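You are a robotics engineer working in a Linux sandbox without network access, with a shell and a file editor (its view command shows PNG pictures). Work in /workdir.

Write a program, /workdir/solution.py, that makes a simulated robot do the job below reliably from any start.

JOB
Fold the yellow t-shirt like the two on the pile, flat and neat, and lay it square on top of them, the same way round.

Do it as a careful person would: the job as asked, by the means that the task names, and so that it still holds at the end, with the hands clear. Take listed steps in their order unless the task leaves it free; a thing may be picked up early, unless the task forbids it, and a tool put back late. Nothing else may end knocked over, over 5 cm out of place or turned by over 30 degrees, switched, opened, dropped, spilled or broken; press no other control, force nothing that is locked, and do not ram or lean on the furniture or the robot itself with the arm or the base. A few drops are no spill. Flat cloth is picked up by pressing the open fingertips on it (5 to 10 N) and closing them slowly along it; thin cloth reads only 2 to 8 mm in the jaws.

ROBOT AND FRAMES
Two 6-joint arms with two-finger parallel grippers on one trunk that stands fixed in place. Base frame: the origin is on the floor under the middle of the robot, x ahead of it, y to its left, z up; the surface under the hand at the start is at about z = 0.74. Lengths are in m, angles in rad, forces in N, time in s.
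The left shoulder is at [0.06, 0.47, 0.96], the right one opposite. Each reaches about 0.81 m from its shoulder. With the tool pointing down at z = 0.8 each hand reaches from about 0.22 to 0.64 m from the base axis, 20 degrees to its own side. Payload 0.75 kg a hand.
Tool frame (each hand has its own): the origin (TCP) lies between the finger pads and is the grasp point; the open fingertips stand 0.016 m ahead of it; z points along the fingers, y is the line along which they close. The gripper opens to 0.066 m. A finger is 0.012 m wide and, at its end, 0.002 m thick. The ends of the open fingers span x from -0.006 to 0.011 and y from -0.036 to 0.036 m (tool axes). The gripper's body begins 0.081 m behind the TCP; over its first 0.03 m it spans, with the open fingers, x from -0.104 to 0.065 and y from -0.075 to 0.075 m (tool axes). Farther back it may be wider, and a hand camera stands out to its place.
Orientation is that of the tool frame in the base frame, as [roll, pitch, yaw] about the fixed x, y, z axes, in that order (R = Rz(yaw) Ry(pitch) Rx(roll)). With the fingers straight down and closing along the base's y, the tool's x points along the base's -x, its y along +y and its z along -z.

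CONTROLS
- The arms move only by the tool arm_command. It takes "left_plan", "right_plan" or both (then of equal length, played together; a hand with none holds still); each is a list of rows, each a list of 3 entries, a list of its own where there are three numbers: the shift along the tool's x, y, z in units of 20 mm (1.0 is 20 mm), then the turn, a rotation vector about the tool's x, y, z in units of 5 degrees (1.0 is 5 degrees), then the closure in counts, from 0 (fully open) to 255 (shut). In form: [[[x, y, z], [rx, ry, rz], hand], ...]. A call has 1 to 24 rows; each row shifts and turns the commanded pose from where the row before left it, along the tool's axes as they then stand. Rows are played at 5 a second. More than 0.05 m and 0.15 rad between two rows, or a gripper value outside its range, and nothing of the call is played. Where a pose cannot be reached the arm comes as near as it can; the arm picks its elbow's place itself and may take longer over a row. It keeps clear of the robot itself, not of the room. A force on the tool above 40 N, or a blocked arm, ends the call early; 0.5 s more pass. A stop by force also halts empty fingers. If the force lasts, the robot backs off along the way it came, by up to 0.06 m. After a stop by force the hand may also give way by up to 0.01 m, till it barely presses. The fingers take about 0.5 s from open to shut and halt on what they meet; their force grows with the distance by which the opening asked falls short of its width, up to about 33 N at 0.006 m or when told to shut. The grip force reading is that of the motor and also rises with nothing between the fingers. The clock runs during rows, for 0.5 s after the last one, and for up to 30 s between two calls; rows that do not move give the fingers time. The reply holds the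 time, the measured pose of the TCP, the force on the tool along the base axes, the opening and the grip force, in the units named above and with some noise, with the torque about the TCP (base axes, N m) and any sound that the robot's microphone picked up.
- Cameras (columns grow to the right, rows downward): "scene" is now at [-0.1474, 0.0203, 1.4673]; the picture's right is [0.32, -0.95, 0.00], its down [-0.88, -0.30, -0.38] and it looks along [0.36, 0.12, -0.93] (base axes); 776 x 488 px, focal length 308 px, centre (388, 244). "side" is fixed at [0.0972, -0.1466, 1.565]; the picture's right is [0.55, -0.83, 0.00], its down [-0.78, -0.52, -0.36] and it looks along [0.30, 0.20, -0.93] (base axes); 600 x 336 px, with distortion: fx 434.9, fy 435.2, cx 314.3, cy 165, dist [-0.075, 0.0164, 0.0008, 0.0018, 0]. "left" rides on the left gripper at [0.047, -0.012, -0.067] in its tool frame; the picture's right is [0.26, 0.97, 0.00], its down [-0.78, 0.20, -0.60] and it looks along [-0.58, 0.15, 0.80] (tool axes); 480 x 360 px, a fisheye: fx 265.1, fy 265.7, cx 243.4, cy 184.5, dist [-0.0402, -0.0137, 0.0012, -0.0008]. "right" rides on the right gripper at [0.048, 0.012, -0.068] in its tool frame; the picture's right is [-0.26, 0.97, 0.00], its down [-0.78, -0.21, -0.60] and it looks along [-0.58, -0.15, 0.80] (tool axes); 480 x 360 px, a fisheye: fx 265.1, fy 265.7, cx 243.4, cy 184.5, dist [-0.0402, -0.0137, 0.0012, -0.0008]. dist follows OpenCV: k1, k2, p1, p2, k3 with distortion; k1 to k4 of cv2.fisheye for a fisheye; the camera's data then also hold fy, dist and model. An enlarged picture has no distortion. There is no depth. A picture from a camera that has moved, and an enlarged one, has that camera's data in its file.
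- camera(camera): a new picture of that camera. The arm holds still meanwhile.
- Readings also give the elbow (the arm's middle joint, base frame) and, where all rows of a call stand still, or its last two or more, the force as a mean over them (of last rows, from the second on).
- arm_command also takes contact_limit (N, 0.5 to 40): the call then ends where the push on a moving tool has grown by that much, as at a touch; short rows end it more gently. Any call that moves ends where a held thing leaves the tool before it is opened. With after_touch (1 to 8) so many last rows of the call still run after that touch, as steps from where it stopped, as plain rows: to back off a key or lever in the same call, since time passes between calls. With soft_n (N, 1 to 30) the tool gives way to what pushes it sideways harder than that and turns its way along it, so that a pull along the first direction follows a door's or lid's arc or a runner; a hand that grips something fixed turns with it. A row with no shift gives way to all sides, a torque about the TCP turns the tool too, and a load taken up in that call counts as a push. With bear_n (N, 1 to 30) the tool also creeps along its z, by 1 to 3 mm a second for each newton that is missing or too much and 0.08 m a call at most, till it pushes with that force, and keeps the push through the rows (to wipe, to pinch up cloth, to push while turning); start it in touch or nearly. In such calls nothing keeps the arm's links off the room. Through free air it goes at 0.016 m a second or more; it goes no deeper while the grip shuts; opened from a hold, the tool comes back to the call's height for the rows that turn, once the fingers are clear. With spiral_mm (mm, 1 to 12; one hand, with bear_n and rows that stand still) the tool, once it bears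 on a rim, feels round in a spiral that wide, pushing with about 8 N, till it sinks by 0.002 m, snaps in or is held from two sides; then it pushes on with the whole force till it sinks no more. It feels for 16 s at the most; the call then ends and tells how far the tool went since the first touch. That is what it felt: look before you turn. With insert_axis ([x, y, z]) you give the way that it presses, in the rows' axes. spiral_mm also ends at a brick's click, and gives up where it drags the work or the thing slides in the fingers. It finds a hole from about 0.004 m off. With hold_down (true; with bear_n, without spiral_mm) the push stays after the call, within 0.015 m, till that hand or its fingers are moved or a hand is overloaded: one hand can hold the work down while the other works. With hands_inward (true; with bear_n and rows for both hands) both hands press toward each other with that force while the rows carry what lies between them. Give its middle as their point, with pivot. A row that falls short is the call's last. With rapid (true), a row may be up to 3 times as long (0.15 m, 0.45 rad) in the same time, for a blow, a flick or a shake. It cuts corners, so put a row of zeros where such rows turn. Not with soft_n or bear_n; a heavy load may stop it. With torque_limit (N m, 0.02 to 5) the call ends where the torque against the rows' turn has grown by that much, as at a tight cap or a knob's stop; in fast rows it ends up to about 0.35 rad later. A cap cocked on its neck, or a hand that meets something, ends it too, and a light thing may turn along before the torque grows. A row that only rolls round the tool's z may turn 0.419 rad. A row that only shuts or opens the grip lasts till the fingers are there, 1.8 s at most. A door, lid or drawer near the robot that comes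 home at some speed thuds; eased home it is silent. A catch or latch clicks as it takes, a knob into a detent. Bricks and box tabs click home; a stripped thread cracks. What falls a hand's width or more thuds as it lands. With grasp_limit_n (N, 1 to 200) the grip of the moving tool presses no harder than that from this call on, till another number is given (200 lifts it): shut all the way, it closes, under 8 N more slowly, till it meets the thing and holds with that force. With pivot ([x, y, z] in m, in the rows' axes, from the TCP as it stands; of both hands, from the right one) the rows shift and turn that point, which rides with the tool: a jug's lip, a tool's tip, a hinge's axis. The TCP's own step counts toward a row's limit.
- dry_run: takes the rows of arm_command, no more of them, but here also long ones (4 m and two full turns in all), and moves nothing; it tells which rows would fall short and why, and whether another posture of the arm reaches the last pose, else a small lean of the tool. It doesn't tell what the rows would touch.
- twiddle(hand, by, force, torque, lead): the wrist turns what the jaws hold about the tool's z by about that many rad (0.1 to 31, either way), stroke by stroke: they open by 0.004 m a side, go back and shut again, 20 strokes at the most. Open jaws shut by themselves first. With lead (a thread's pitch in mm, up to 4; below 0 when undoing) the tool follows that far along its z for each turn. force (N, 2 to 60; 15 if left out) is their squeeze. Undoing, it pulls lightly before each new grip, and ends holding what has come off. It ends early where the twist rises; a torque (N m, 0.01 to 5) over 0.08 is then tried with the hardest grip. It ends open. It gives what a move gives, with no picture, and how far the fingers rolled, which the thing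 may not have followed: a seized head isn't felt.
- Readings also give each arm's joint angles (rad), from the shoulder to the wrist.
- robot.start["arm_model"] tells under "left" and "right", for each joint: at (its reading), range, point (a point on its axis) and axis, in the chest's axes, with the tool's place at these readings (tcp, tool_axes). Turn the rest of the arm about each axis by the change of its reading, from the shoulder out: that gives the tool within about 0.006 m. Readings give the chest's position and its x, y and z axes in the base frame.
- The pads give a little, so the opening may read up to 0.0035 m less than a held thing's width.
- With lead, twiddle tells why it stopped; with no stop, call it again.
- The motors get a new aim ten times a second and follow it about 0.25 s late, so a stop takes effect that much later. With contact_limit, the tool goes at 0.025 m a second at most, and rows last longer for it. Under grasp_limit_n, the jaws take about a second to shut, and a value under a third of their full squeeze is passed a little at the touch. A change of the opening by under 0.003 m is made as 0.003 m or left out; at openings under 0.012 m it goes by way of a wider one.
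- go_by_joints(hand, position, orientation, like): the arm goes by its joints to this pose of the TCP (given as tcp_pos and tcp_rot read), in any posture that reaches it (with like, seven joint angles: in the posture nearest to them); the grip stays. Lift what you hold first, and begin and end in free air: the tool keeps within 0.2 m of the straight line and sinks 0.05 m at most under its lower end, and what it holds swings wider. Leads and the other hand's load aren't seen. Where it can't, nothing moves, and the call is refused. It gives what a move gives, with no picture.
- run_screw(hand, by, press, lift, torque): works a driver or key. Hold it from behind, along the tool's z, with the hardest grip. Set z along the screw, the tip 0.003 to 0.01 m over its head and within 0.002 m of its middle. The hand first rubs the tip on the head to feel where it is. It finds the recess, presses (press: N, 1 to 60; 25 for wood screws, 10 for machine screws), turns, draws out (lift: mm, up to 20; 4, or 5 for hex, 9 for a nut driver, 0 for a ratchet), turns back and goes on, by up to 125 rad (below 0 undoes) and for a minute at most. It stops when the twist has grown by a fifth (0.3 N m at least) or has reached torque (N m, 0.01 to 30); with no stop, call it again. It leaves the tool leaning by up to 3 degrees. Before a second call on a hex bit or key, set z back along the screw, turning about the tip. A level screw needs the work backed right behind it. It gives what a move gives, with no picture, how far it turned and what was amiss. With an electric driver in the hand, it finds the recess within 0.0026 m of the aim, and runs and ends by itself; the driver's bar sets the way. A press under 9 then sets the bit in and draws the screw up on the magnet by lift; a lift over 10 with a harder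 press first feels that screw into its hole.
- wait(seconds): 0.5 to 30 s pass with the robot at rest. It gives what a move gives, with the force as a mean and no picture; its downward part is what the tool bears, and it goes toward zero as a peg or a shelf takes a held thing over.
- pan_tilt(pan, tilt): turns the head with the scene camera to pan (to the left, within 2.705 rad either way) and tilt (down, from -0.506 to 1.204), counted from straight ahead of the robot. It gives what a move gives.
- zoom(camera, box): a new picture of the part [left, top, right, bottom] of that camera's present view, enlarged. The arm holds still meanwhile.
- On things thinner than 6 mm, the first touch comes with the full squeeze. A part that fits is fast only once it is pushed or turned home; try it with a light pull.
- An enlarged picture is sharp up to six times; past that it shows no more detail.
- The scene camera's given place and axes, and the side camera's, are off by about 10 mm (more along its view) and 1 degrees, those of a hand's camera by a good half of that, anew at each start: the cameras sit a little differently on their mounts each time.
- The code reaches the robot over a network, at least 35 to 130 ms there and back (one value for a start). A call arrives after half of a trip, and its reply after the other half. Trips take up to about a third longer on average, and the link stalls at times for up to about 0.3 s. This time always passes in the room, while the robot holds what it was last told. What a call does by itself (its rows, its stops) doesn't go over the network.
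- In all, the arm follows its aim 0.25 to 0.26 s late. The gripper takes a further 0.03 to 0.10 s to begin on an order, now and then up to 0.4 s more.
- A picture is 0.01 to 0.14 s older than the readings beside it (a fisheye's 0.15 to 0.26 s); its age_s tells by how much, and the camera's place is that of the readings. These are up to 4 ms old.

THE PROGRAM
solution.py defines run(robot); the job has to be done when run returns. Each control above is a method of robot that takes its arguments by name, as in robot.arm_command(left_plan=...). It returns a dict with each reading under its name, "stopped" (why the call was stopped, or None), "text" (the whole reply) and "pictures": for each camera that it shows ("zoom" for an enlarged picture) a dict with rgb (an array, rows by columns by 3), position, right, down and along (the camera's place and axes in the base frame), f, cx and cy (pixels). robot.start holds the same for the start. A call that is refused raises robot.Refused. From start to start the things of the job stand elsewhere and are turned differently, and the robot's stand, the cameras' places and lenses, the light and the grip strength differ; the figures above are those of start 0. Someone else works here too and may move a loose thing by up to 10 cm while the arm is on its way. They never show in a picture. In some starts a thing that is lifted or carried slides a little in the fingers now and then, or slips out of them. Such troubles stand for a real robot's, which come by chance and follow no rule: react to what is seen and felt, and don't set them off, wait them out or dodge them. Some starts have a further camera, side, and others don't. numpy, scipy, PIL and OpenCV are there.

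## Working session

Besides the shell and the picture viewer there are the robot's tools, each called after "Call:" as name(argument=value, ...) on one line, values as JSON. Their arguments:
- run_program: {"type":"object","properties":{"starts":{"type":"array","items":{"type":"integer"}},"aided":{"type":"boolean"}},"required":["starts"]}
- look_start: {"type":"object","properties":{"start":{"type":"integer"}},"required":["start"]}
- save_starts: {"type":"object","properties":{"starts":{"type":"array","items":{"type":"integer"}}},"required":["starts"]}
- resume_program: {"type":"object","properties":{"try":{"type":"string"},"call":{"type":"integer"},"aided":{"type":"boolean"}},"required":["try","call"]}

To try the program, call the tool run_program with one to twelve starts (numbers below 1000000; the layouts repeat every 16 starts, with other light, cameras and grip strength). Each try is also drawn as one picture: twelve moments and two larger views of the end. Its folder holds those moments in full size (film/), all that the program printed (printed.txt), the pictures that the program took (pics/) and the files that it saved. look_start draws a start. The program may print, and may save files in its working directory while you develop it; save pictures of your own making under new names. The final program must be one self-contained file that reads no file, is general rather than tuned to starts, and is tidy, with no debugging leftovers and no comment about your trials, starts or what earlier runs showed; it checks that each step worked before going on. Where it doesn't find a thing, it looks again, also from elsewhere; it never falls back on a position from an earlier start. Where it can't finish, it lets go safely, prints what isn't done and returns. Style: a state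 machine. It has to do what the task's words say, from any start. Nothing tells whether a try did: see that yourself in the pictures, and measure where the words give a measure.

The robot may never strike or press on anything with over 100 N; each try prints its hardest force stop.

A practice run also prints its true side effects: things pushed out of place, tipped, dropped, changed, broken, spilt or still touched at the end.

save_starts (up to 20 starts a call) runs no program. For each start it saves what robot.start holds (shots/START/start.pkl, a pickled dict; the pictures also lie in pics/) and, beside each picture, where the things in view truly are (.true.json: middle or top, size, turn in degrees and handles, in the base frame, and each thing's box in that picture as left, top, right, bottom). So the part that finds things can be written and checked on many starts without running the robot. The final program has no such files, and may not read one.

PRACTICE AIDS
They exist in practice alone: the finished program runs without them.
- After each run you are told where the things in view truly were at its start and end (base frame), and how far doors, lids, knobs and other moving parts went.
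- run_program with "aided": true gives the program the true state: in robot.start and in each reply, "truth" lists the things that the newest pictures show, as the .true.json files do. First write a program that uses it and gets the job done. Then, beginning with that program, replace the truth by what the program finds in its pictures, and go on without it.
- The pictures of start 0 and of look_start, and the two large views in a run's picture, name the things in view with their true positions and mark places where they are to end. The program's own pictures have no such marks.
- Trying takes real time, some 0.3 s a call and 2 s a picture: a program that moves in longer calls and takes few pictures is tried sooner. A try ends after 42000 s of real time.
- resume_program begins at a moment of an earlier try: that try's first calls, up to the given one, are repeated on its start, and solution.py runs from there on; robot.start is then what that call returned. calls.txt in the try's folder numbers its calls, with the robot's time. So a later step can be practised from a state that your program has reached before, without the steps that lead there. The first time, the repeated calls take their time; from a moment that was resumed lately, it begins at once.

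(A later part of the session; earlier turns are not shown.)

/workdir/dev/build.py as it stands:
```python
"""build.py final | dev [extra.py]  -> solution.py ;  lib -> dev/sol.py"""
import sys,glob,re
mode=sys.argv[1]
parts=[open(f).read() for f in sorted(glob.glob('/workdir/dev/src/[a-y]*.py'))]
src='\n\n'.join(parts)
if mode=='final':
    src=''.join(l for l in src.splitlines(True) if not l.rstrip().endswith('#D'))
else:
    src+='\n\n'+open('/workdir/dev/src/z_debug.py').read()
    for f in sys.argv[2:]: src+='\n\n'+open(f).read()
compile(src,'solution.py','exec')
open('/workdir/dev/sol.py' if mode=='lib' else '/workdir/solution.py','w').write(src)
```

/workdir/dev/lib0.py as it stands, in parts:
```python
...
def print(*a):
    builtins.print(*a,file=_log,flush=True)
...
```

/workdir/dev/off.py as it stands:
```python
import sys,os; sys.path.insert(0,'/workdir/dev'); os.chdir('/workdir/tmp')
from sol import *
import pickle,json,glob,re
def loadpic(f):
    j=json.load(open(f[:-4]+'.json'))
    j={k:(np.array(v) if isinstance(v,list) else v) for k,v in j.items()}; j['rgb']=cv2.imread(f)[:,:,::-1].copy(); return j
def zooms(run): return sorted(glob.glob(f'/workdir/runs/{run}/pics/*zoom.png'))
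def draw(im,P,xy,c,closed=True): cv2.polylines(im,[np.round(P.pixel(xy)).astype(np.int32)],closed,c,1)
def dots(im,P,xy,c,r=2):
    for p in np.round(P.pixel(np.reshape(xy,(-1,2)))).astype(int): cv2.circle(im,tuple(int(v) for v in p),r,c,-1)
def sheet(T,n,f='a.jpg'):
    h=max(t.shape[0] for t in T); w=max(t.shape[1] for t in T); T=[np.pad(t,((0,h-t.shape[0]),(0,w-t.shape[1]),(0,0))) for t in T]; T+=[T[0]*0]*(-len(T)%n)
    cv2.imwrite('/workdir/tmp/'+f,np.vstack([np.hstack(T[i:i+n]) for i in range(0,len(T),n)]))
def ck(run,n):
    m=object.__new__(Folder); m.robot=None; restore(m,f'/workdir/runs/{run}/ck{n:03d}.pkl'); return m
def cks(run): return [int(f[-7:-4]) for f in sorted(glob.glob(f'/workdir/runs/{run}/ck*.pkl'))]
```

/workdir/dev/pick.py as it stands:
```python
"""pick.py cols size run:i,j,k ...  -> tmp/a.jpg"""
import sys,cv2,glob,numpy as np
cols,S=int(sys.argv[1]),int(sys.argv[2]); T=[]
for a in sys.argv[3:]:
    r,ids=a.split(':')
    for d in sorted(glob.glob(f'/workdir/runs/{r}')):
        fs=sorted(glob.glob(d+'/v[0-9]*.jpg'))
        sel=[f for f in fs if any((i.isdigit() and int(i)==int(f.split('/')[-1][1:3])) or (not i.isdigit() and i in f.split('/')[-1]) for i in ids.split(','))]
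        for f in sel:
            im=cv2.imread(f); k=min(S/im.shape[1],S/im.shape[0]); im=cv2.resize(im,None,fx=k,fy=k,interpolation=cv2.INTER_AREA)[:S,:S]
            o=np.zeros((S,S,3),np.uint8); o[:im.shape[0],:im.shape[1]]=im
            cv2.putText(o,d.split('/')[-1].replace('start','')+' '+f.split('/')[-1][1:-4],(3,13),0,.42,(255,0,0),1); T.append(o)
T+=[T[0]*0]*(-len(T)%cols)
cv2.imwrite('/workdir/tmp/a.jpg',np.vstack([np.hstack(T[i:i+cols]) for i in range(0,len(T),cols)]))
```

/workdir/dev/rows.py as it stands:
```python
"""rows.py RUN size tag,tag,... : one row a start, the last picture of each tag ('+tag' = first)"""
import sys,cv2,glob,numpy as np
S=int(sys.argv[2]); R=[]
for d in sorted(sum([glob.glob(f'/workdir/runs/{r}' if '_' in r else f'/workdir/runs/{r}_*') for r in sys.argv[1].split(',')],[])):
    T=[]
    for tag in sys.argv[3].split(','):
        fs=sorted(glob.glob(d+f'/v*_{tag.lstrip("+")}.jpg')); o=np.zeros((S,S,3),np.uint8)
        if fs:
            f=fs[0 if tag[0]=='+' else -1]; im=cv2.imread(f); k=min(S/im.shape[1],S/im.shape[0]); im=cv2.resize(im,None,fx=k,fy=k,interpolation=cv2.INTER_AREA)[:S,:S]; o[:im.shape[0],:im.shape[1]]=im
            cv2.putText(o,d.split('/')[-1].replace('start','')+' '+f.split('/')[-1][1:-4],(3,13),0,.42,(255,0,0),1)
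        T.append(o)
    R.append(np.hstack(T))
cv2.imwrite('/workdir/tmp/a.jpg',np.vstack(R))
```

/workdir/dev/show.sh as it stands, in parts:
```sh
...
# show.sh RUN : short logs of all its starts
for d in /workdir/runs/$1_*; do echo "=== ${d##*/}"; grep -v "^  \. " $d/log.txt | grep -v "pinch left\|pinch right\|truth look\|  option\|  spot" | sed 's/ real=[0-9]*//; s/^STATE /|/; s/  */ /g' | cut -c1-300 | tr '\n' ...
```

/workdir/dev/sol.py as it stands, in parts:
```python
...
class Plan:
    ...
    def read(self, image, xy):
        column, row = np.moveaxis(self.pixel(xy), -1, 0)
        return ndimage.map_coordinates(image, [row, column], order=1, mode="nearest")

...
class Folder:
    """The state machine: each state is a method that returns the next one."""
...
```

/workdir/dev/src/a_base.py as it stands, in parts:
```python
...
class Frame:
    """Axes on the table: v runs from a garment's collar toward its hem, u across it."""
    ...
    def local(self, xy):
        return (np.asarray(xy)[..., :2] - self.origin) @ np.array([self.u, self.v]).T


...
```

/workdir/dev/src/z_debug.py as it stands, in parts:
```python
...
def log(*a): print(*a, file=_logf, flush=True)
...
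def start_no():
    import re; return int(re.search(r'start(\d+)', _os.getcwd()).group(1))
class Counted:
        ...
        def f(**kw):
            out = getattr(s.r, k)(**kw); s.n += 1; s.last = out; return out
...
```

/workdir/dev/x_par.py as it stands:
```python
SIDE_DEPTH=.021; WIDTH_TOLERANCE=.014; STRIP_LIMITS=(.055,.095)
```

```bash
cd /workdir; (MIRROR=1 python3 dev/mock.py 0 1 2 3 & MIRROR=1 python3 dev/mock.py 4 7 12 14; wait) 2>&1 | grep -v "lies folded" | cut -c1-250; cat > dev/x_var.py <<'E'
LIMIT=75; PILES=True
VARIANTS={}
E
cat > dev/x_run.py <<'E'
_checkpoint=checkpoint
def checkpoint(m,state):
    _checkpoint(m,state)
    t=m.arms.reading['time_s']
    if t>LIMIT and state.__name__ in ('open_heap','hang_by_sleeves','hang_by_hem','hang_by_crease') or t>LIMIT+70: raise KeyboardInterrupt
def run(robot):
    globals().update(VARIANTS.get(start_no(),{}))
    try: Folder(Counted(robot)).run()
    except BaseException:
        import traceback; log(traceback.format_exc()[-900:])
E
python3 dev/build.py dev dev/x_par.py dev/x_var.py dev/x_run.py
```

```text
0 t=96 reach 0.0001 gap 0.012 assess hang_b assess hang_b stretc tuck_s check_ take_s lay_on check_ finish {} [0.65 0.06] [-1.  0.]
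  shift [-0.031  0.111]
1 t=119 reach 0.0000 gap 0.011 assess hang_b assess hang_b stretc tuck_s check_ fetch_ check_ take_s lay_on check_ finish {('pile', 'finish', 'right'): np.float64(0.011)} [0.65 0.06] [-1.  0.]
hang_by_crease failed: the shirt lies out of reach
2 t=56 reach 0.0001 gap 0.052 assess hang_b assess hang_b recove {} [0. 0.] [1. 0.]
3 t=95 reach 0.0002 gap 0.009 assess hang_b assess hang_b stretc tuck_s check_ take_s lay_on check_ finish {} [ 0.65 -0.04] [-1.  0.]
4 t=95 reach 0.0000 gap 0.011 assess hang_b assess hang_b stretc tuck_s check_ take_s lay_on check_ finish {('pile', 'open_heap', 'right'): np.float64(0.004)} [0.65 0.06] [-1.  0.]
  shift [0.021 0.269]
7 t=126 reach 0.0000 gap 0.010 assess hang_b assess hang_b stretc tuck_s check_ fetch_ check_ take_s lay_on check_ finish {('pile', 'finish', 'right'): np.float64(0.008)} [ 0.64 -0.03] [-0.91  0.42]
  shift [-0.01   0.064]
12 t=118 reach 0.0000 gap 0.012 assess hang_b assess hang_b stretc tuck_s check_ fetch_ check_ take_s lay_on check_ finish {('pile', 'finish', 'right'): np.float64(0.012)} [0.65 0.06] [-1.  0.]
14 t=95 reach 0.0000 gap 0.012 assess hang_b assess hang_b stretc tuck_s check_ take_s lay_on check_ finish {('pile', 'open_heap', 'right'): np.float64(0.013)} [0.65 0.1 ] [-1.  0.]
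```

Call:
run_program(starts=[45,30,49,55,60,20], aided=true)

```text
start 45: the program ran to its end; ended at 78 s after 63 calls; force stops 0; side effects: none; picture: runs/025_start45/film.png
truly, at the start (base frame, m): yellow t-shirt middle [0.327, 0.021, 0.763], its own corners (two of the hem, then the upper outer ends) [[0.236, 0.013, 0.742], [0.298, -0.055, 0.755], [0.37, -0.074, 0.752], [0.305, 0.126, 0.741]], the middle of its top edge [0.429, -0.027, 0.755], 24% lying open; folded blue t-shirt middle [0.348, -0.272, 0.77], turned -72.0 degrees; folded red t-shirt middle [0.351, -0.261, 0.75], turned -75.0 degrees
truly, at the end (base frame, m): yellow t-shirt middle [0.334, -0.276, 0.795], its own corners (two of the hem, then the upper outer ends) [[0.382, -0.2, 0.785], [0.401, -0.315, 0.784], [0.401, -0.268, 0.787], [0.371, -0.299, 0.792]], the middle of its top edge [0.425, -0.223, 0.782], 29% lying open; folded blue t-shirt middle [0.348, -0.272, 0.77], turned -72.0 degrees; folded red t-shirt middle [0.351, -0.261, 0.75], turned -75.0 degrees
The shirt lies folded on the pile.

start 30: the program ran to its end; ended at 91 s after 66 calls; force stops 0; side effects: none; picture: runs/025_start30/film.png
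truly, at the start (base frame, m): yellow t-shirt middle [0.432, -0.044, 0.763], its own corners (two of the hem, then the upper outer ends) [[0.341, -0.05, 0.742], [0.401, -0.119, 0.755], [0.471, -0.138, 0.753], [0.413, 0.062, 0.741]], the middle of its top edge [0.532, -0.095, 0.755], 23% lying open; folded blue t-shirt middle [0.449, -0.237, 0.77], turned -83.0 degrees; folded red t-shirt middle [0.454, -0.228, 0.75], turned -85.0 degrees
truly, at the end (base frame, m): yellow t-shirt middle [0.443, -0.249, 0.797], its own corners (two of the hem, then the upper outer ends) [[0.51, -0.205, 0.786], [0.5, -0.309, 0.789], [0.499, -0.21, 0.797], [0.488, -0.277, 0.792]], the middle of its top edge [0.541, -0.233, 0.778], 27% lying open; folded blue t-shirt middle [0.442, -0.251, 0.77], turned -81.0 degrees; folded red t-shirt middle [0.445, -0.241, 0.75], turned -83.0 degrees
The shirt lies folded on the pile.

start 49: the program ran to its end; ended at 118 s after 80 calls; force stops 1, the hardest at 46 N; side effects: none; picture: runs/025_start49/film.png
truly, at the start (base frame, m): yellow t-shirt middle [0.421, -0.038, 0.763], its own corners (two of the hem, then the upper outer ends) [[0.33, -0.032, 0.742], [0.38, -0.108, 0.755], [0.449, -0.139, 0.752], [0.416, 0.069, 0.741]], the middle of its top edge [0.514, -0.101, 0.755], 23% lying open; folded blue t-shirt middle [0.505, -0.319, 0.77], turned -74.0 degrees; folded red t-shirt middle [0.509, -0.309, 0.75], turned -77.0 degrees
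truly, at the end (base frame, m): yellow t-shirt middle [0.504, -0.326, 0.797], its own corners (two of the hem, then the upper outer ends) [[0.555, -0.301, 0.797], [0.601, -0.373, 0.785], [0.556, -0.271, 0.798], [0.549, -0.32, 0.79]], the middle of its top edge [0.595, -0.31, 0.785], 26% lying open; folded blue t-shirt middle [0.511, -0.322, 0.77], turned -74.0 degrees; folded red t-shirt middle [0.515, -0.315, 0.75], turned -74.0 degrees
The shirt lies folded on the pile.

start 55: the program ran to its end; ended at 114 s after 76 calls; force stops 1, the hardest at 50 N; side effects: none; picture: runs/025_start55/film.png
truly, at the start (base frame, m): yellow t-shirt middle [0.396, -0.179, 0.763], its own corners (two of the hem, then the upper outer ends) [[0.31, -0.21, 0.742], [0.388, -0.259, 0.755], [0.463, -0.259, 0.752], [0.348, -0.083, 0.741]], the middle of its top edge [0.507, -0.198, 0.755], 24% lying open; folded blue t-shirt middle [0.415, -0.45, 0.77], turned -96.0 degrees; folded red t-shirt middle [0.42, -0.445, 0.75], turned -99.0 degrees
truly, at the end (base frame, m): yellow t-shirt middle [0.456, -0.456, 0.793], its own corners (two of the hem, then the upper outer ends) [[0.489, -0.36, 0.759], [0.526, -0.497, 0.79], [0.543, -0.484, 0.782], [0.505, -0.344, 0.771]], the middle of its top edge [0.554, -0.421, 0.781], 32% lying open; folded blue t-shirt middle [0.458, -0.461, 0.77], turned -78.0 degrees; folded red t-shirt middle [0.462, -0.452, 0.75], turned -79.0 degrees
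The shirt lies folded on the pile.

start 60: the program ran to its end; ended at 83 s after 61 calls; force stops 0; side effects: none; picture: runs/025_start60/film.png
truly, at the start (base frame, m): yellow t-shirt middle [0.398, 0.009, 0.763], its own corners (two of the hem, then the upper outer ends) [[0.308, 0.024, 0.742], [0.352, -0.057, 0.755], [0.418, -0.093, 0.752], [0.403, 0.117, 0.741]], the middle of its top edge [0.486, -0.062, 0.755], 24% lying open; folded blue t-shirt middle [0.447, -0.284, 0.77], turned -83.0 degrees; folded red t-shirt middle [0.452, -0.275, 0.75], turned -85.0 degrees
truly, at the end (base frame, m): yellow t-shirt middle [0.466, 0.107, 0.753], its own corners (two of the hem, then the upper outer ends) [[0.285, 0.066, 0.742], [0.293, 0.129, 0.744], [0.579, 0.117, 0.749], [0.509, 0.067, 0.741]], the middle of its top edge [0.616, 0.142, 0.742], 43% lying open; folded blue t-shirt middle [0.447, -0.284, 0.77], turned -83.0 degrees; folded red t-shirt middle [0.452, -0.275, 0.75], turned -85.0 degrees
open_heap failed: the right hand holds no cloth
hang_by_crease failed: the right hand holds no cloth
tuck_sides failed: a hand fell short of its way

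start 20: the program ran to its end; ended at 106 s after 78 calls; force stops 0; side effects: none; picture: runs/025_start20/film.png
truly, at the start (base frame, m): yellow t-shirt middle [0.391, -0.001, 0.763], its own corners (two of the hem, then the upper outer ends) [[0.3, -0.007, 0.742], [0.36, -0.076, 0.755], [0.432, -0.097, 0.752], [0.372, 0.105, 0.741]], the middle of its top edge [0.491, -0.052, 0.755], 24% lying open; folded blue t-shirt middle [0.399, -0.245, 0.77], turned -92.0 degrees; folded red t-shirt middle [0.404, -0.24, 0.75], turned -95.0 degrees
truly, at the end (base frame, m): yellow t-shirt middle [0.385, -0.227, 0.794], its own corners (two of the hem, then the upper outer ends) [[0.459, -0.196, 0.797], [0.462, -0.27, 0.782], [0.442, -0.178, 0.803], [0.415, -0.232, 0.794]], the middle of its top edge [0.483, -0.24, 0.782], 28% lying open; folded blue t-shirt middle [0.399, -0.245, 0.77], turned -92.0 degrees; folded red t-shirt middle [0.404, -0.24, 0.75], turned -95.0 degrees
The shirt lies folded on the pile.
```

```bash
cd /workdir; python3 dev/rows.py 025 280 +held,held,check_strip,packet,laid,check_pile; for d in runs/025_*; do echo "== $d"; grep -h "TRUE on pile\|held \|   strip\|   edge\|packet edges\|FAILED\|   span" $d/log.txt | cut -c1-260; done
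```

```text
== runs/025_start20
   span 0.38606554227501727 0.39
   span 0.3350614866022673 asked 0.35300000000000004
   held [0.054 0.051] [-0.056 -0.071] [0.11  0.122]
   strip [0.14  0.367] [0.656 0.101] [-1.    -0.009] ends 0.017 0.377
   edge [60. 62. 65. 68. 62. 64. 66. 67. 69. 72.]
   edge [54. 57. 62. 64. 68. 70. 70. 70. 69. 70.]
   strip collar 0.011091375416644412 [0.002 0.001] print [-0.008  0.093]
   span 0.3492864241287902 asked 0.36700000000000005
   held [0.054 0.052] [-0.068 -0.068] [0.122 0.12 ]
   strip [0.144 0.369] [0.634 0.097] [-1.     0.009] ends 0.024 0.388
   edge [69. 70. 71. 71. 72. 72. 72. 72. 71. 70.]
   edge [67. 69. 70. 71. 72. 73. 72. 71. 70. 68.]
   strip collar 0.010838677465251021 [-0.003  0.01 ] print [0.012 0.11 ]
   TRUE on pile: corners [[56.0, 103.0], [73.0, -69.0], [-101.0, -75.0], [-91.0, 100.0]] centre [-18.  15.] neck [ -8. -84.] own [[-51.0, -58.0], [23.0, -64.0], [-68.0, -41.0], [-14.0, -16.0]] top 0.82 pile [0.399, -0.245, 0.77] -92.0
   packet edges L [101. 104. 105. 105. 103.  99.  98.  95.] R [75. 78. 78. 73. 69. 65. 61. 58.] ends [[-95, -81, -92], [97, 97, 88]] print [-8. -2.]
== runs/025_start30
   span 0.38707747529703795 0.39
   span 0.34587904259435903 asked 0.36700000000000005
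   held [0.058 0.053] [-0.046 -0.065] [0.103 0.119]
   held [0.065 0.057] [-0.048 -0.071] [0.114 0.129]
   strip [0.147 0.378] [0.623 0.086] [-1.     0.026] ends 0.014 0.387
   edge [69. 70. 70. 69. 69. 70. 71. 72. 73. 75.]
   edge [66. 67. 69. 68. 68. 71. 73. 74. 73. 72.]
   strip collar 0.00799454534888511 [0.016 0.007] print [-0.003  0.094]
   TRUE on pile: corners [[-75.0, 86.0], [67.0, 84.0], [89.0, -90.0], [-80.0, -94.0]] centre [-2. -1.] neck [  -2. -101.] own [[-35.0, -74.0], [66.0, -48.0], [-32.0, -63.0], [33.0, -41.0]] top 0.821 pile [0.442, -0.251, 0.77] -81.0
   packet edges L [87. 82. 79. 76. 76. 77. 78. 75.] R [88. 89. 87. 85. 84. 82. 80. 76.] ends [[-101, -94, -102], [87, 89, 78]] print [  6. -32.]
== runs/025_start45
   span 0.3872649335119433 0.39
   span 0.3543112542157339 asked 0.36700000000000005
   held [0.051 0.054] [-0.062 -0.08 ] [0.113 0.134]
   strip [0.146 0.385] [0.651 0.094] [-0.999  0.035] ends 0.016 0.386
   edge [78. 69. 69. 69. 70. 71. 72. 72. 73. 72.]
   edge [68. 70. 71. 73. 73. 73. 73. 73. 74. 73.]
   strip collar 0.009727037214915657 [-0.008  0.001] print [-0.017  0.102]
   TRUE on pile: corners [[-78.0, 99.0], [74.0, 91.0], [97.0, -61.0], [-94.0, -77.0]] centre [-1. 15.] neck [-23. -88.] own [[-58.0, -55.0], [57.0, -37.0], [13.0, -52.0], [33.0, -14.0]] top 0.819 pile [0.348, -0.272, 0.77] -72.0
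   packet edges L [90. 96. 98. 95. 93. 88. 85. 80.] R [105. 107. 104.  98.  92.  88.  89.  84.] ends [[-97, -93, -102], [109, 102, 92]] print [-9.  2.]
== runs/025_start49
   span 0.3883669808030927 0.39
   span 0.35337731723069193 asked 0.36700000000000005
   held [0.051 0.054] [-0.052 -0.068] [0.104 0.122]
   held [0.06  0.054] [-0.049 -0.084] [0.109 0.138]
   strip [0.146 0.391] [0.639 0.083] [-0.999  0.044] ends 0.019 0.400
   edge [68. 69. 68. 67. 67. 68. 69. 69. 71. 73.]
   edge [62. 66. 69. 70. 70. 72. 72. 73. 72. 68.]
   strip collar 0.01035323262575277 [-0.007  0.001] print [-0.007  0.101]
   strip [0.146 0.391] [0.639 0.083] [-0.999  0.044] ends 0.019 0.400
   edge [68. 69. 68. 67. 67. 68. 69. 70. 71. 73.]
   edge [62. 66. 68. 70. 70. 72. 72. 73. 73. 68.]
   strip collar 0.010334586320115247 [-0.007  0.001] print [-0.007  0.101]
   packet edges L [74. 76. 76. 75. 74. 75. 78. 70.] R [108. 105.  99.  92.  88.  81.  76.  75.] ends [[-97, -85, -95], [92, 91, 88]] print [ 11. -13.]
   TRUE on pile: corners [[-71.0, 85.0], [62.0, 95.0], [89.0, -69.0], [-68.0, -86.0]] centre [2. 8.] neck [ 12. -84.] own [[-8.0, -48.0], [74.0, -72.0], [-37.0, -57.0], [9.0, -37.0]] top 0.82 pile [0.511, -0.322, 0.77] -74.0
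== runs/025_start55
   span 0.3898830906958392 0.39
   span 0.3371471288182908 asked 0.35300000000000004
   held [-0.044 -0.043] [0.085 0.085] [0.129 0.128]
   strip [0.153 0.388] [0.662 0.081] [-0.999 -0.044] ends 0.020 0.398
   edge [70. 73. 74. 77. 78. 77. 76. 72. 71. 68.]
   edge [77. 78. 77. 77. 74. 73. 74. 73. 73. 75.]
   strip collar 0.012082972103504517 [-0.01  0.  ] print [-0.013  0.112]
   strip [0.153 0.388] [0.662 0.081] [-0.999 -0.044] ends 0.020 0.398
   edge [70. 73. 74. 77. 78. 77. 76. 72. 71. 68.]
   edge [77. 78. 77. 77. 74. 73. 73. 73. 74. 75.]
   strip collar 0.01211855034547939 [-0.01  0.  ] print [-0.013  0.112]
   TRUE on pile: corners [[-83.0, 79.0], [81.0, 90.0], [109.0, -72.0], [-99.0, -88.0]] centre [-6.  1.] neck [ -20. -101.] own [[-90.0, -49.0], [49.0, -59.0], [40.0, -78.0], [-104.0, -69.0]] top 0.826 pile [0.41, -0.181, 0.77] -85.0
   packet edges L [113. 115. 114. 119. 121. 126. 117.  88.] R [ 98. 101. 102. 100.  96.  95.  92.  86.] ends [[-93, -105, -100], [89, 95, 89]] print [-1.  8.]
   TRUE on pile: corners [[-83.0, 77.0], [81.0, 91.0], [109.0, -72.0], [-97.0, -89.0]] centre [-5.  1.] neck [ -19. -102.] own [[-92.0, -51.0], [49.0, -59.0], [40.0, -78.0], [-105.0, -70.0]] top 0.826 pile [0.458, -0.461, 0.77] -78.0
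== runs/025_start60
   FAILED the right hand holds no cloth
   span 0.3867118006902774 0.39
   FAILED the right hand holds no cloth
   span 0.32474776944146194 asked 0.339
   FAILED a hand fell short of its way
```

View /workdir/tmp/a.jpg

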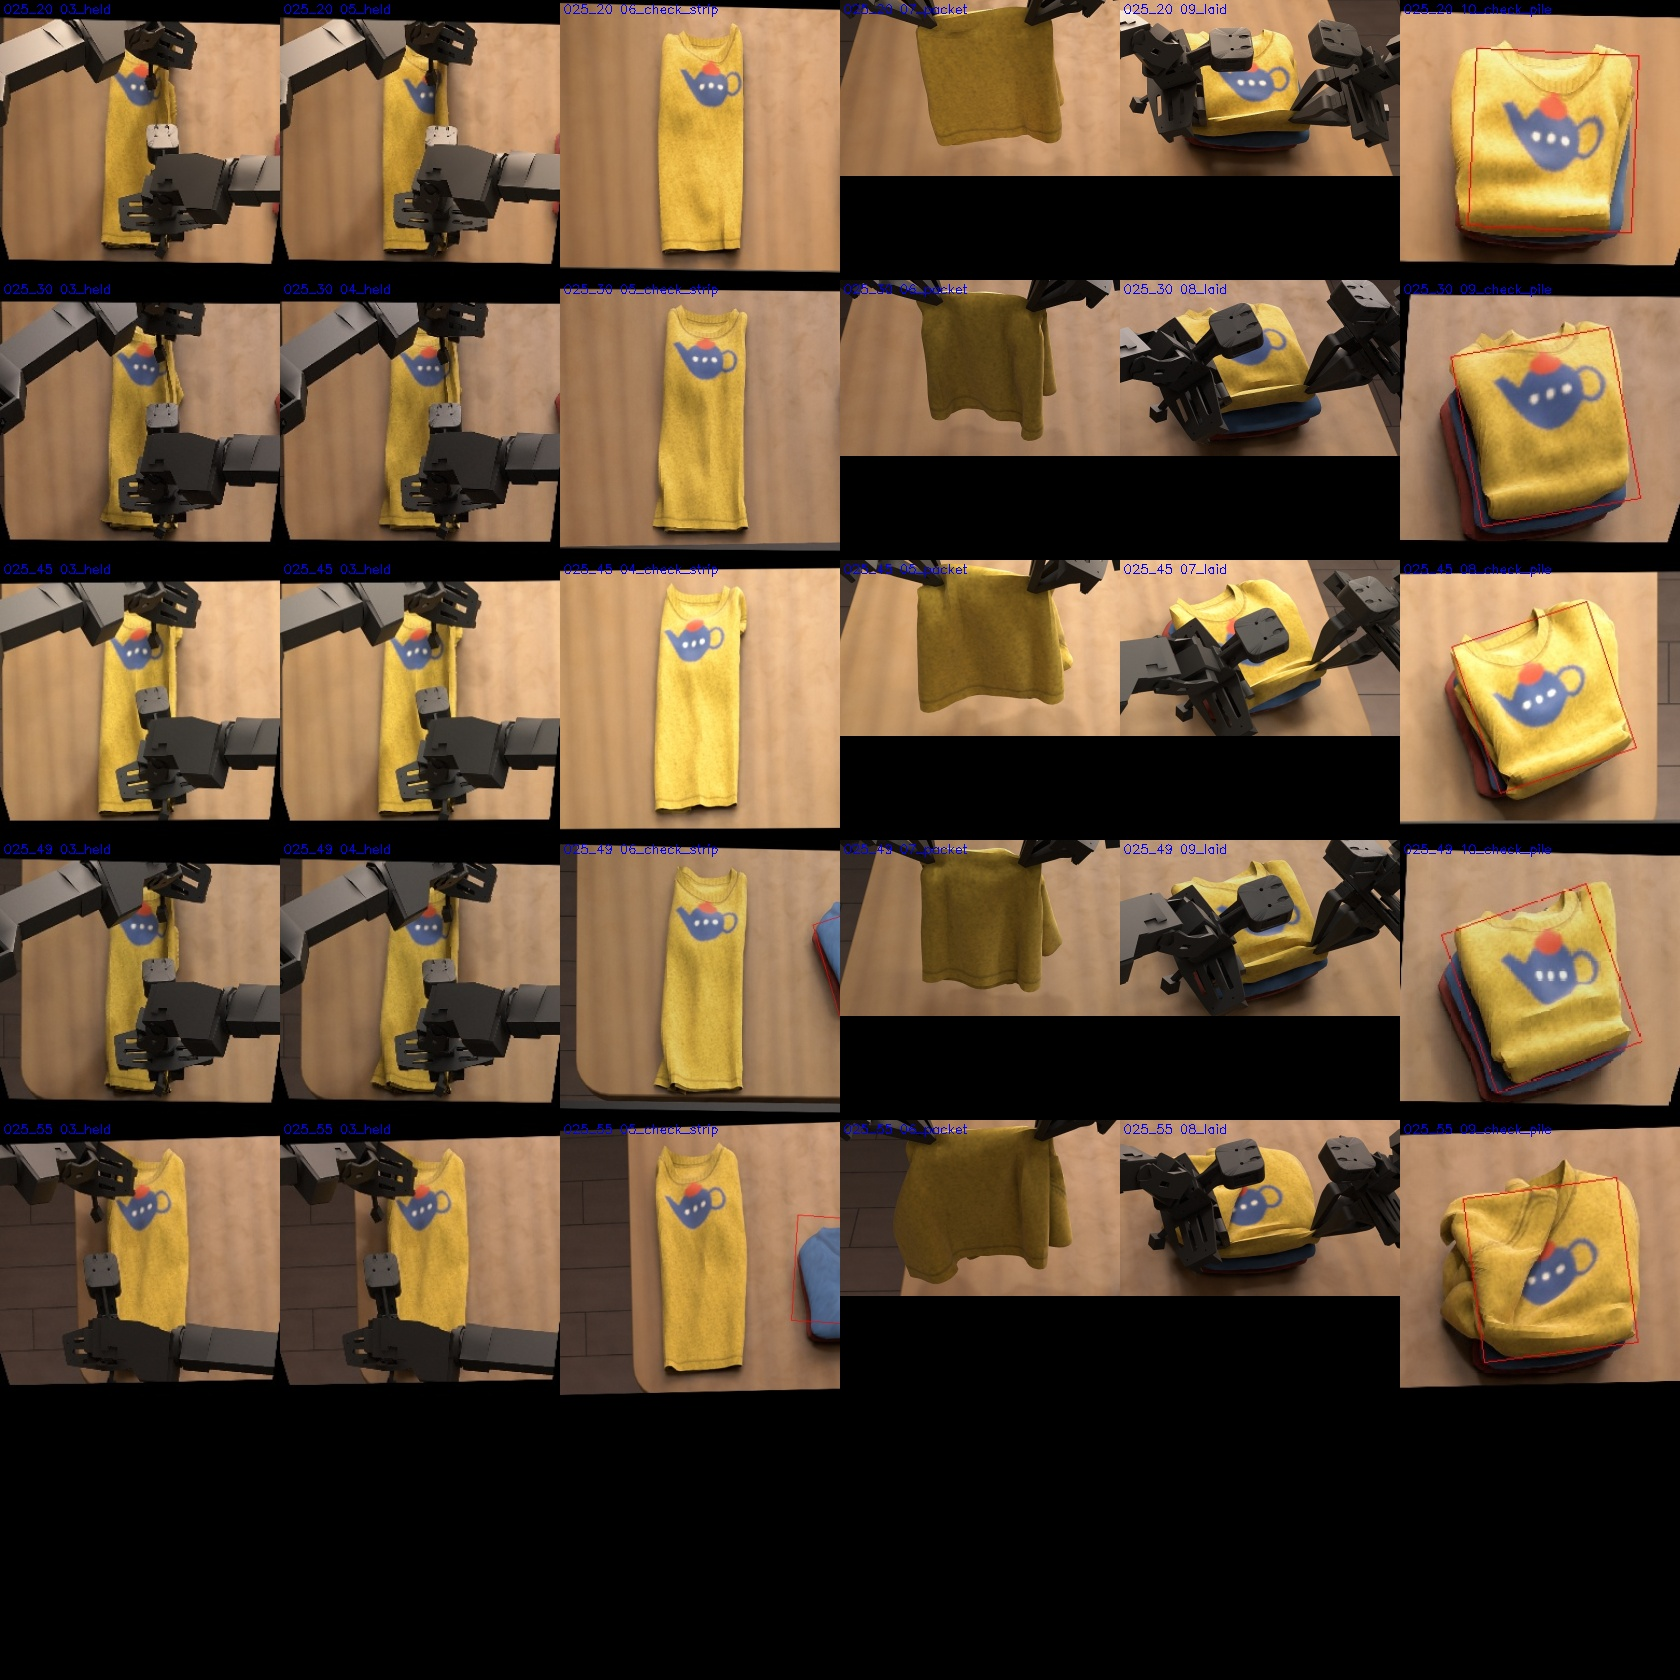

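```bash
cd /workdir; for d in runs/025_*; do echo -n "$d "; grep "real=" $d/log.txt | tail -1 | cut -c1-40; done; cat > tmp/t.py <<'E'
import sys; sys.path.insert(0,'/workdir/dev')
from off import *
import ast
for d in sorted(glob.glob('/workdir/runs/02[05]_*')):
    L=open(d+'/log.txt').read().splitlines(); own=None; side=None
    for l in L:
        if l.startswith('   truth look'): own=ast.literal_eval(l[14:l.index(']]')+2])
        if l.startswith('   held'): side=np.sign(float(l.split('[')[1].split()[0]))
        if l.startswith('   strip ['):
            a=[np.array(x.split(']')[0].split(),float) for x in l.split('[')[1:4]]; f=Frame(a[1],a[2])
            print(d[-11:],side,a[0],(1000*f.local(own)).round().tolist(),[round(o[2]*1000-740) for o in own])
E
python3 tmp/t.py | uniq -w 30; grep -v "pile ends\|piles\|truth" runs/025_start60/log.txt | cut -c1-250 | sed -n '8,200p'; python3 dev/pick.py 3 520 025_start55:packet,over,laid 025_start60:assess,hang
```

```text
runs/025_start20   . t=105.6 real=1483 n=2 l:[0.238 0.498
runs/025_start30   . t=91.1 real=1340 n=2 l:[0.237 0.498 
runs/025_start45   . t=77.8 real=1170 n=2 l:[0.236 0.5   
runs/025_start49   . t=118.2 real=1450 n=2 l:[0.239 0.5  
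runs/025_start55   . t=113.9 real=1330 n=2 l:[0.236 0.503
runs/025_start60 STATE open_heap call=61 t=82.5 real=1117
020_start20 1.0 [0.173 0.368] [[-54.0, 375.0], [39.0, 374.0], [-53.0, 99.0], [7.0, 122.0]] [2, 2, 6, 2]
020_start47 1.0 [0.175 0.373] [[-49.0, 376.0], [26.0, 375.0], [-51.0, 83.0], [20.0, 115.0]] [2, 2, 7, 1]
020_start49 1.0 [0.175 0.387] [[-53.0, 400.0], [54.0, 388.0], [-38.0, 100.0], [11.0, 134.0]] [2, 2, 11, 1]
020_start50 1.0 [0.185 0.365] [[-57.0, 367.0], [38.0, 358.0], [8.0, 91.0], [24.0, 71.0]] [2, 1, 13, 1]
020_start53 1.0 [0.178 0.375] [[-68.0, 380.0], [21.0, 376.0], [-33.0, 89.0], [-1.0, 102.0]] [2, 1, 9, 1]
020_start54 1.0 [0.184 0.371] [[-69.0, 377.0], [39.0, 379.0], [-19.0, 105.0], [40.0, 107.0]] [2, 1, 14, 1]
020_start56 1.0 [0.177 0.375] [[-6.0, 338.0], [26.0, 385.0], [-21.0, 97.0], [9.0, 108.0]] [2, 2, 13, 1]
020_start57 1.0 [0.178 0.366] [[-58.0, 375.0], [31.0, 377.0], [-44.0, 83.0], [15.0, 90.0]] [2, 2, 10, 1]
020_start59 1.0 [0.193 0.376] [[-58.0, 384.0], [50.0, 358.0], [-21.0, 77.0], [29.0, 115.0]] [2, 2, 7, 1]
025_start20 1.0 [0.14  0.367] [[-8.0, 378.0], [13.0, 367.0], [-17.0, 93.0], [42.0, 116.0]] [2, 2, 5, 1]
025_start20 1.0 [0.144 0.369] [[-18.0, 384.0], [29.0, 371.0], [-58.0, 90.0], [31.0, 121.0]] [2, 2, 5, 1]
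025_start30 1.0 [0.147 0.378] [[-29.0, 381.0], [23.0, 381.0], [-39.0, 83.0], [38.0, 108.0]] [2, 2, 6, 1]
025_start45 1.0 [0.146 0.385] [[-13.0, 393.0], [4.0, 372.0], [-1.0, 85.0], [43.0, 121.0]] [2, 2, 10, 1]
025_start49 1.0 [0.146 0.391] [[-38.0, 404.0], [11.0, 393.0], [-17.0, 100.0], [41.0, 130.0]] [2, 1, 9, 1]
025_start55 -1.0 [0.153 0.388] [[-20.0, 384.0], [-17.0, 368.0], [-60.0, 95.0], [25.0, 95.0]] [3, 1, 1, 16]
   hem 0.40 area 0.030 print False frame [0.46  0.319] [-0.314 -0.949]
   upper 0.32
STATE open_heap call=12 t=11.3 real=45
   pinch left meet [0.4   0.114] place [0.394 0.114] cost 0.28 fingers [ 0.014 -0.295 -0.955] y [0.999 0.047 0.   ] right meet [ 0.44  -0.091] place [ 0.446 -0.093] cost 0.19 fingers [ 0.103  0.277 -0.955] y [-0.937  0.35   0.   ]
  . t=14.9 real=55 n=12 l:[0.392 0.116 0.787] lag[-2  1  2] F[-6  5  2] o=40.0 r:[ 0.445 -0.096  0.787] lag[-1 -2  2] F[-8 -7  3] o=45.1
  . t=16.2 real=119 n=3 l:[0.395 0.112 0.744] lag[ 0 -1  6] F[-6  6  8] o=40.0 r:[ 0.447 -0.094  0.748] lag[ 1 -2 10] F[-12 -12  17] o=45.8
  . t=19.1 real=320 n=9 l:[0.398 0.114 0.761] lag[-4  0 -9] F[ 7 -7 -6] o=3.8 r:[ 0.439 -0.091  0.76 ] lag[ -2  -1 -10] F[10  9 -7] o=0.0
   FAILED the right hand holds no cloth
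STATE recover call=16 t=19.1 real=320
STATE release call=16 t=19.1 real=320
  . t=21.1 real=383 n=2 l:[0.396 0.115 0.788] lag[ -6   1 -12] F[ 0 -2 -6] o=31.7 r:[ 0.437 -0.092  0.787] lag[ -4  -2 -13] F[ 3  1 -6] o=32.0
STATE assess call=17 t=21.1 real=383
  . t=24.1 real=401 n=12 l:[0.238 0.498 1.002] lag[-2 -2 -8] F[ 1  1 -5] o=31.7 r:[ 0.239 -0.499  1.004] lag[-1  1 -6] F[ 1  0 -4] o=32.0
   hem 0.40 area 0.029 print False frame [0.44  0.326] [-0.267 -0.964]
   upper 0.31
STATE open_heap call=21 t=24.1 real=405
   pinch left meet [0.399 0.113] place [0.393 0.113] cost 0.27 fingers [ 0.022 -0.295 -0.955] y [0.997 0.074 0.   ] right meet [ 0.445 -0.08 ] place [ 0.451 -0.082] cost 0.15 fingers [ 0.134  0.263 -0.955] y [-0.891  0.454  0.   ]
  . t=28.0 real=413 n=12 l:[0.391 0.113 0.79 ] lag[-2  0  5] F[-5  4  4] o=43.8 r:[ 0.451 -0.083  0.787] lag[0 0 2] F[-4 -4  3] o=49.0
  . t=29.3 real=430 n=3 l:[0.393 0.11  0.744] lag[-2 -2  6] F[-5  6  7] o=43.8 r:[ 0.455 -0.079  0.75 ] lag[ 4  3 12] F[-8 -7 13] o=49.0
  . t=31.7 real=482 n=9 l:[0.395 0.113 0.76 ] lag[ -5   0 -10] F[ 2 -2 -8] o=4.2 r:[ 0.444 -0.081  0.758] lag[ -1  -2 -12] F[ 9  7 -6] o=2.6
STATE spread call=25 t=31.7 real=482
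   spot [0.53 0.11] [1. 0.]
  . t=33.1 real=510 n=3 l:[0.396 0.114 0.859] lag[ -5   1 -11] F[ 0 -1 -7] o=4.2 r:[ 0.443 -0.082  0.855] lag[ -2  -3 -15] F[ 1  2 -5] o=2.6
  . t=35.0 real=546 n=7 l:[0.278 0.23  1.072] lag[-2  0 -8] F[ 1 -2 -5] o=4.2 r:[ 0.279 -0.009  1.075] lag[-1  1 -5] F[-4 -5 -5] o=2.2
  . t=35.8 real=560 n=1 l:[0.281 0.243 1.078] lag[ 1 -2 -2] F[ 7 -5  3] o=4.2 r:[ 0.281 -0.023  1.072] lag[ 1  2 -8] F[ 7 14  6] o=2.2
  . t=36.6 real=572 n=1 l:[0.28  0.259 1.078] lag[ 0 -1 -2] F[ 7 -5  2] o=4.2 r:[ 0.281 -0.037  1.073] lag[ 1  3 -7] F[ 8 13  5] o=2.2
  . t=37.4 real=584 n=1 l:[0.281 0.274 1.079] lag[ 1 -1 -1] F[ 7 -5  3] o=4.2 r:[ 0.282 -0.053  1.074] lag[ 2  2 -6] F[ 7 12  5] o=2.2
  . t=38.2 real=602 n=1 l:[0.281 0.289 1.079] lag[ 1 -1 -1] F[ 6 -4  3] o=4.2 r:[ 0.281 -0.067  1.074] lag[ 1  3 -6] F[ 6 11  4] o=2.2
  . t=39.0 real=619 n=1 l:[0.281 0.304 1.079] lag[ 1 -1 -1] F[ 6 -4  4] o=4.2 r:[ 0.281 -0.082  1.075] lag[ 1  3 -5] F[ 6 11  5] o=2.2
   span 0.3867118006902774 0.39
STATE lay_open call=33 t=39.0 real=622
  . t=42.5 real=682 n=14 l:[0.492 0.303 0.752] lag[-3 -2 -8] F[11 -2 -7] o=4.2 r:[ 0.493 -0.084  0.75 ] lag[ -2   1 -10] F[13 10 -5] o=2.2
  . t=44.3 real=710 n=6 l:[0.49  0.326 0.829] lag[ -5  -4 -11] F[ 0  0 -7] o=22.1 r:[ 0.49  -0.111  0.825] lag[ -5  -1 -15] F[ 1  2 -6] o=22.4
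STATE assess call=35 t=44.3 real=710
  . t=47.2 real=716 n=12 l:[0.238 0.5   1.005] lag[-2  0 -5] F[ 2  1 -4] o=32.0 r:[ 0.238 -0.498  1.004] lag[-2  2 -6] F[ 0 -1 -5] o=32.3
   hem 0.89 area 0.080 print True frame [0.723 0.086] [-0.991  0.135]
   collar 0.0096 at [0.009 0.113] [-0.991  0.135]
STATE hang_by_crease call=39 t=47.2 real=720
   option 1 left 1.13 0.00 [0.65 0.1 ] [-1.  0.]
   pinch left meet [0.571 0.022] place [0.574 0.028] cost 0.56 fingers [ 0.523 -0.212 -0.825] y [0.376 0.927 0.   ] right meet [0.349 0.062] place [0.349 0.068] cost 0.57 fingers [ 0.565 -0.006 -0.825] y [ 0.01  1.   -0.  ]
  . t=51.3 real=729 n=14 l:[0.572 0.029 0.785] lag[-2  1  0] F[-10  11   3] o=42.2 r:[0.35  0.065 0.785] lag[ 1 -3  0] F[ -4 -14   3] o=42.2
  . t=52.7 real=746 n=3 l:[0.575 0.025 0.745] lag[ 0 -2  7] F[-8  9  8] o=42.2 r:[0.352 0.07  0.746] lag[3 1 8] F[ -5 -12   8] o=41.9
  . t=55.1 real=796 n=9 l:[0.571 0.025 0.752] lag[ -2   3 -18] F[ 14 -15  -9] o=4.2 r:[0.348 0.062 0.754] lag[ -1  -1 -16] F[ 6 18 -7] o=0.0
   FAILED the right hand holds no cloth
STATE recover call=43 t=55.1 real=796
STATE release call=43 t=55.1 real=796
  . t=57.3 real=836 n=2 l:[0.571 0.025 0.783] lag[ -2   4 -17] F[ 11 -13  -6] o=32.3 r:[0.349 0.062 0.785] lag[  0  -2 -15] F[ 5 16 -6] o=32.0
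STATE assess call=44 t=57.3 real=836
  . t=60.7 real=842 n=14 l:[0.237 0.497 1.005] lag[-3 -3 -5] F[ 1  1 -5] o=32.3 r:[ 0.237 -0.499  1.005] lag[-3  1 -5] F[-3  2 -3] o=32.0
   hem 0.88 area 0.080 print True frame [0.722 0.083] [-0.996  0.089]
   collar 0.0092 at [0.031 0.109] [-0.996  0.089]
STATE hang_by_crease call=48 t=60.7 real=846
   option 1 left 2.02 0.00 [0.65 0.1 ] [-1.  0.]
   option 1 right 1.69 0.05 [ 0.56 -0.01] [-0.643  0.766]
   pinch left meet [ 0.562 -0.009] place [ 0.564 -0.004] cost 1.36 fingers [ 0.505 -0.253 -0.825] y [0.448 0.894 0.   ] right meet [0.353 0.041] place [0.354 0.047] cost 0.66 fingers [ 0.642 -0.057 -0.765] y [0.089 0.996 0.   ]
  . t=65.4 real=854 n=15 l:[ 0.563 -0.003  0.787] lag[-2  0  2] F[-11  13   3] o=42.2 r:[0.354 0.044 0.785] lag[ 0 -3  0] F[ -5 -12   4] o=41.9
  . t=66.7 real=864 n=3 l:[ 0.565 -0.006  0.746] lag[ 0 -2  8] F[-10  12   8] o=42.2 r:[0.357 0.049 0.744] lag[3 0 6] F[ -4 -11  10] o=41.6
  . t=69.2 real=911 n=9 l:[ 0.561 -0.006  0.75 ] lag[ -2   4 -20] F[ 11 -10  -8] o=3.8 r:[0.353 0.041 0.756] lag[  0  -2 -14] F[ 5 16 -8] o=1.9
STATE stretch_crease call=52 t=69.2 real=911
  . t=70.2 real=931 n=2 l:[ 0.56  -0.005  0.797] lag[ -3   5 -23] F[ 3 -2 -7] o=3.8 r:[0.353 0.041 0.807] lag[  0  -2 -13] F[ 4 15 -6] o=1.9
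  . t=72.6 real=970 n=7 l:[0.603 0.034 1.051] lag[ -2  -6 -19] F[ 19 -18   6] o=3.8 r:[0.282 0.04  1.058] lag[  3   0 -12] F[ 0 -4 -5] o=1.9
  . t=73.5 real=985 n=2 l:[0.605 0.031 1.055] lag[ -6  -9 -15] F[ 16 -16   6] o=3.8 r:[0.281 0.04  1.058] lag[  8   0 -12] F[ 3  4 -1] o=1.9
   span 0.32474776944146194 asked 0.339
STATE tuck_sides call=55 t=73.5 real=985
  . t=77.1 real=1049 n=16 l:[0.605 0.065 0.771] lag[-7 13 11] F[-14  10   4] o=3.8 r:[0.278 0.071 0.762] lag[ 5 19  2] F[ 6 18 -7] o=1.9
   TEXT ['time_s: 77.1', "right hand out of reach, approached as far as the arm can: row 15 (row 15: the arm would meet the robot's body; short by 0.006 m and 0.0 rad)", "left joints allow a turn about the tool's z of: [3.491, -2.443]", "right joints
   FAILED a hand fell short of its way
STATE recover call=56 t=77.1 real=1049
STATE release call=56 t=77.1 real=1049
  . t=78.9 real=1094 n=2 l:[0.604 0.072 0.78 ] lag[ -1   8 -21] F[ 2 -1 -6] o=31.7 r:[0.275 0.07  0.79 ] lag[-2  0 -2] F[ 4 15 -6] o=32.0
STATE assess call=57 t=78.9 real=1094
  . t=82.5 real=1113 n=14 l:[0.236 0.5   1.004] lag[-4  0 -6] F[ 3 -1 -5] o=31.7 r:[ 0.238 -0.5    1.008] lag[-2  0 -2] F[-3  2 -4] o=32.0
   hem 0.67 area 0.052 print True frame [ 0.441 -0.207] [-0.113  0.994]
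   upper 0.43
STATE open_heap call=61 t=82.5 real=1117
Traceback (most recent call last):
  File "solution.py", line 1453, in run
    try: Folder(Counted(robot)).run()
         ~~~~~~~~~~~~~~~~~~~~~~~~~~^^
  File "solution.py", line 1337, in run
    checkpoint(self, state)  #D
    ~~~~~~~~~~^^^^^^^^^^^^^
  File "solution.py", line 1450, in checkpoint
    if t>LIMIT and state.__name__ in ('open_heap','hang_by_sleeves','hang_by_hem','hang_by_crease') or t>LIMIT+70: raise KeyboardInterrupt
                                                                                                                   ^^^^^^^^^^^^^^^^^^^^^^^
KeyboardInterrupt
```

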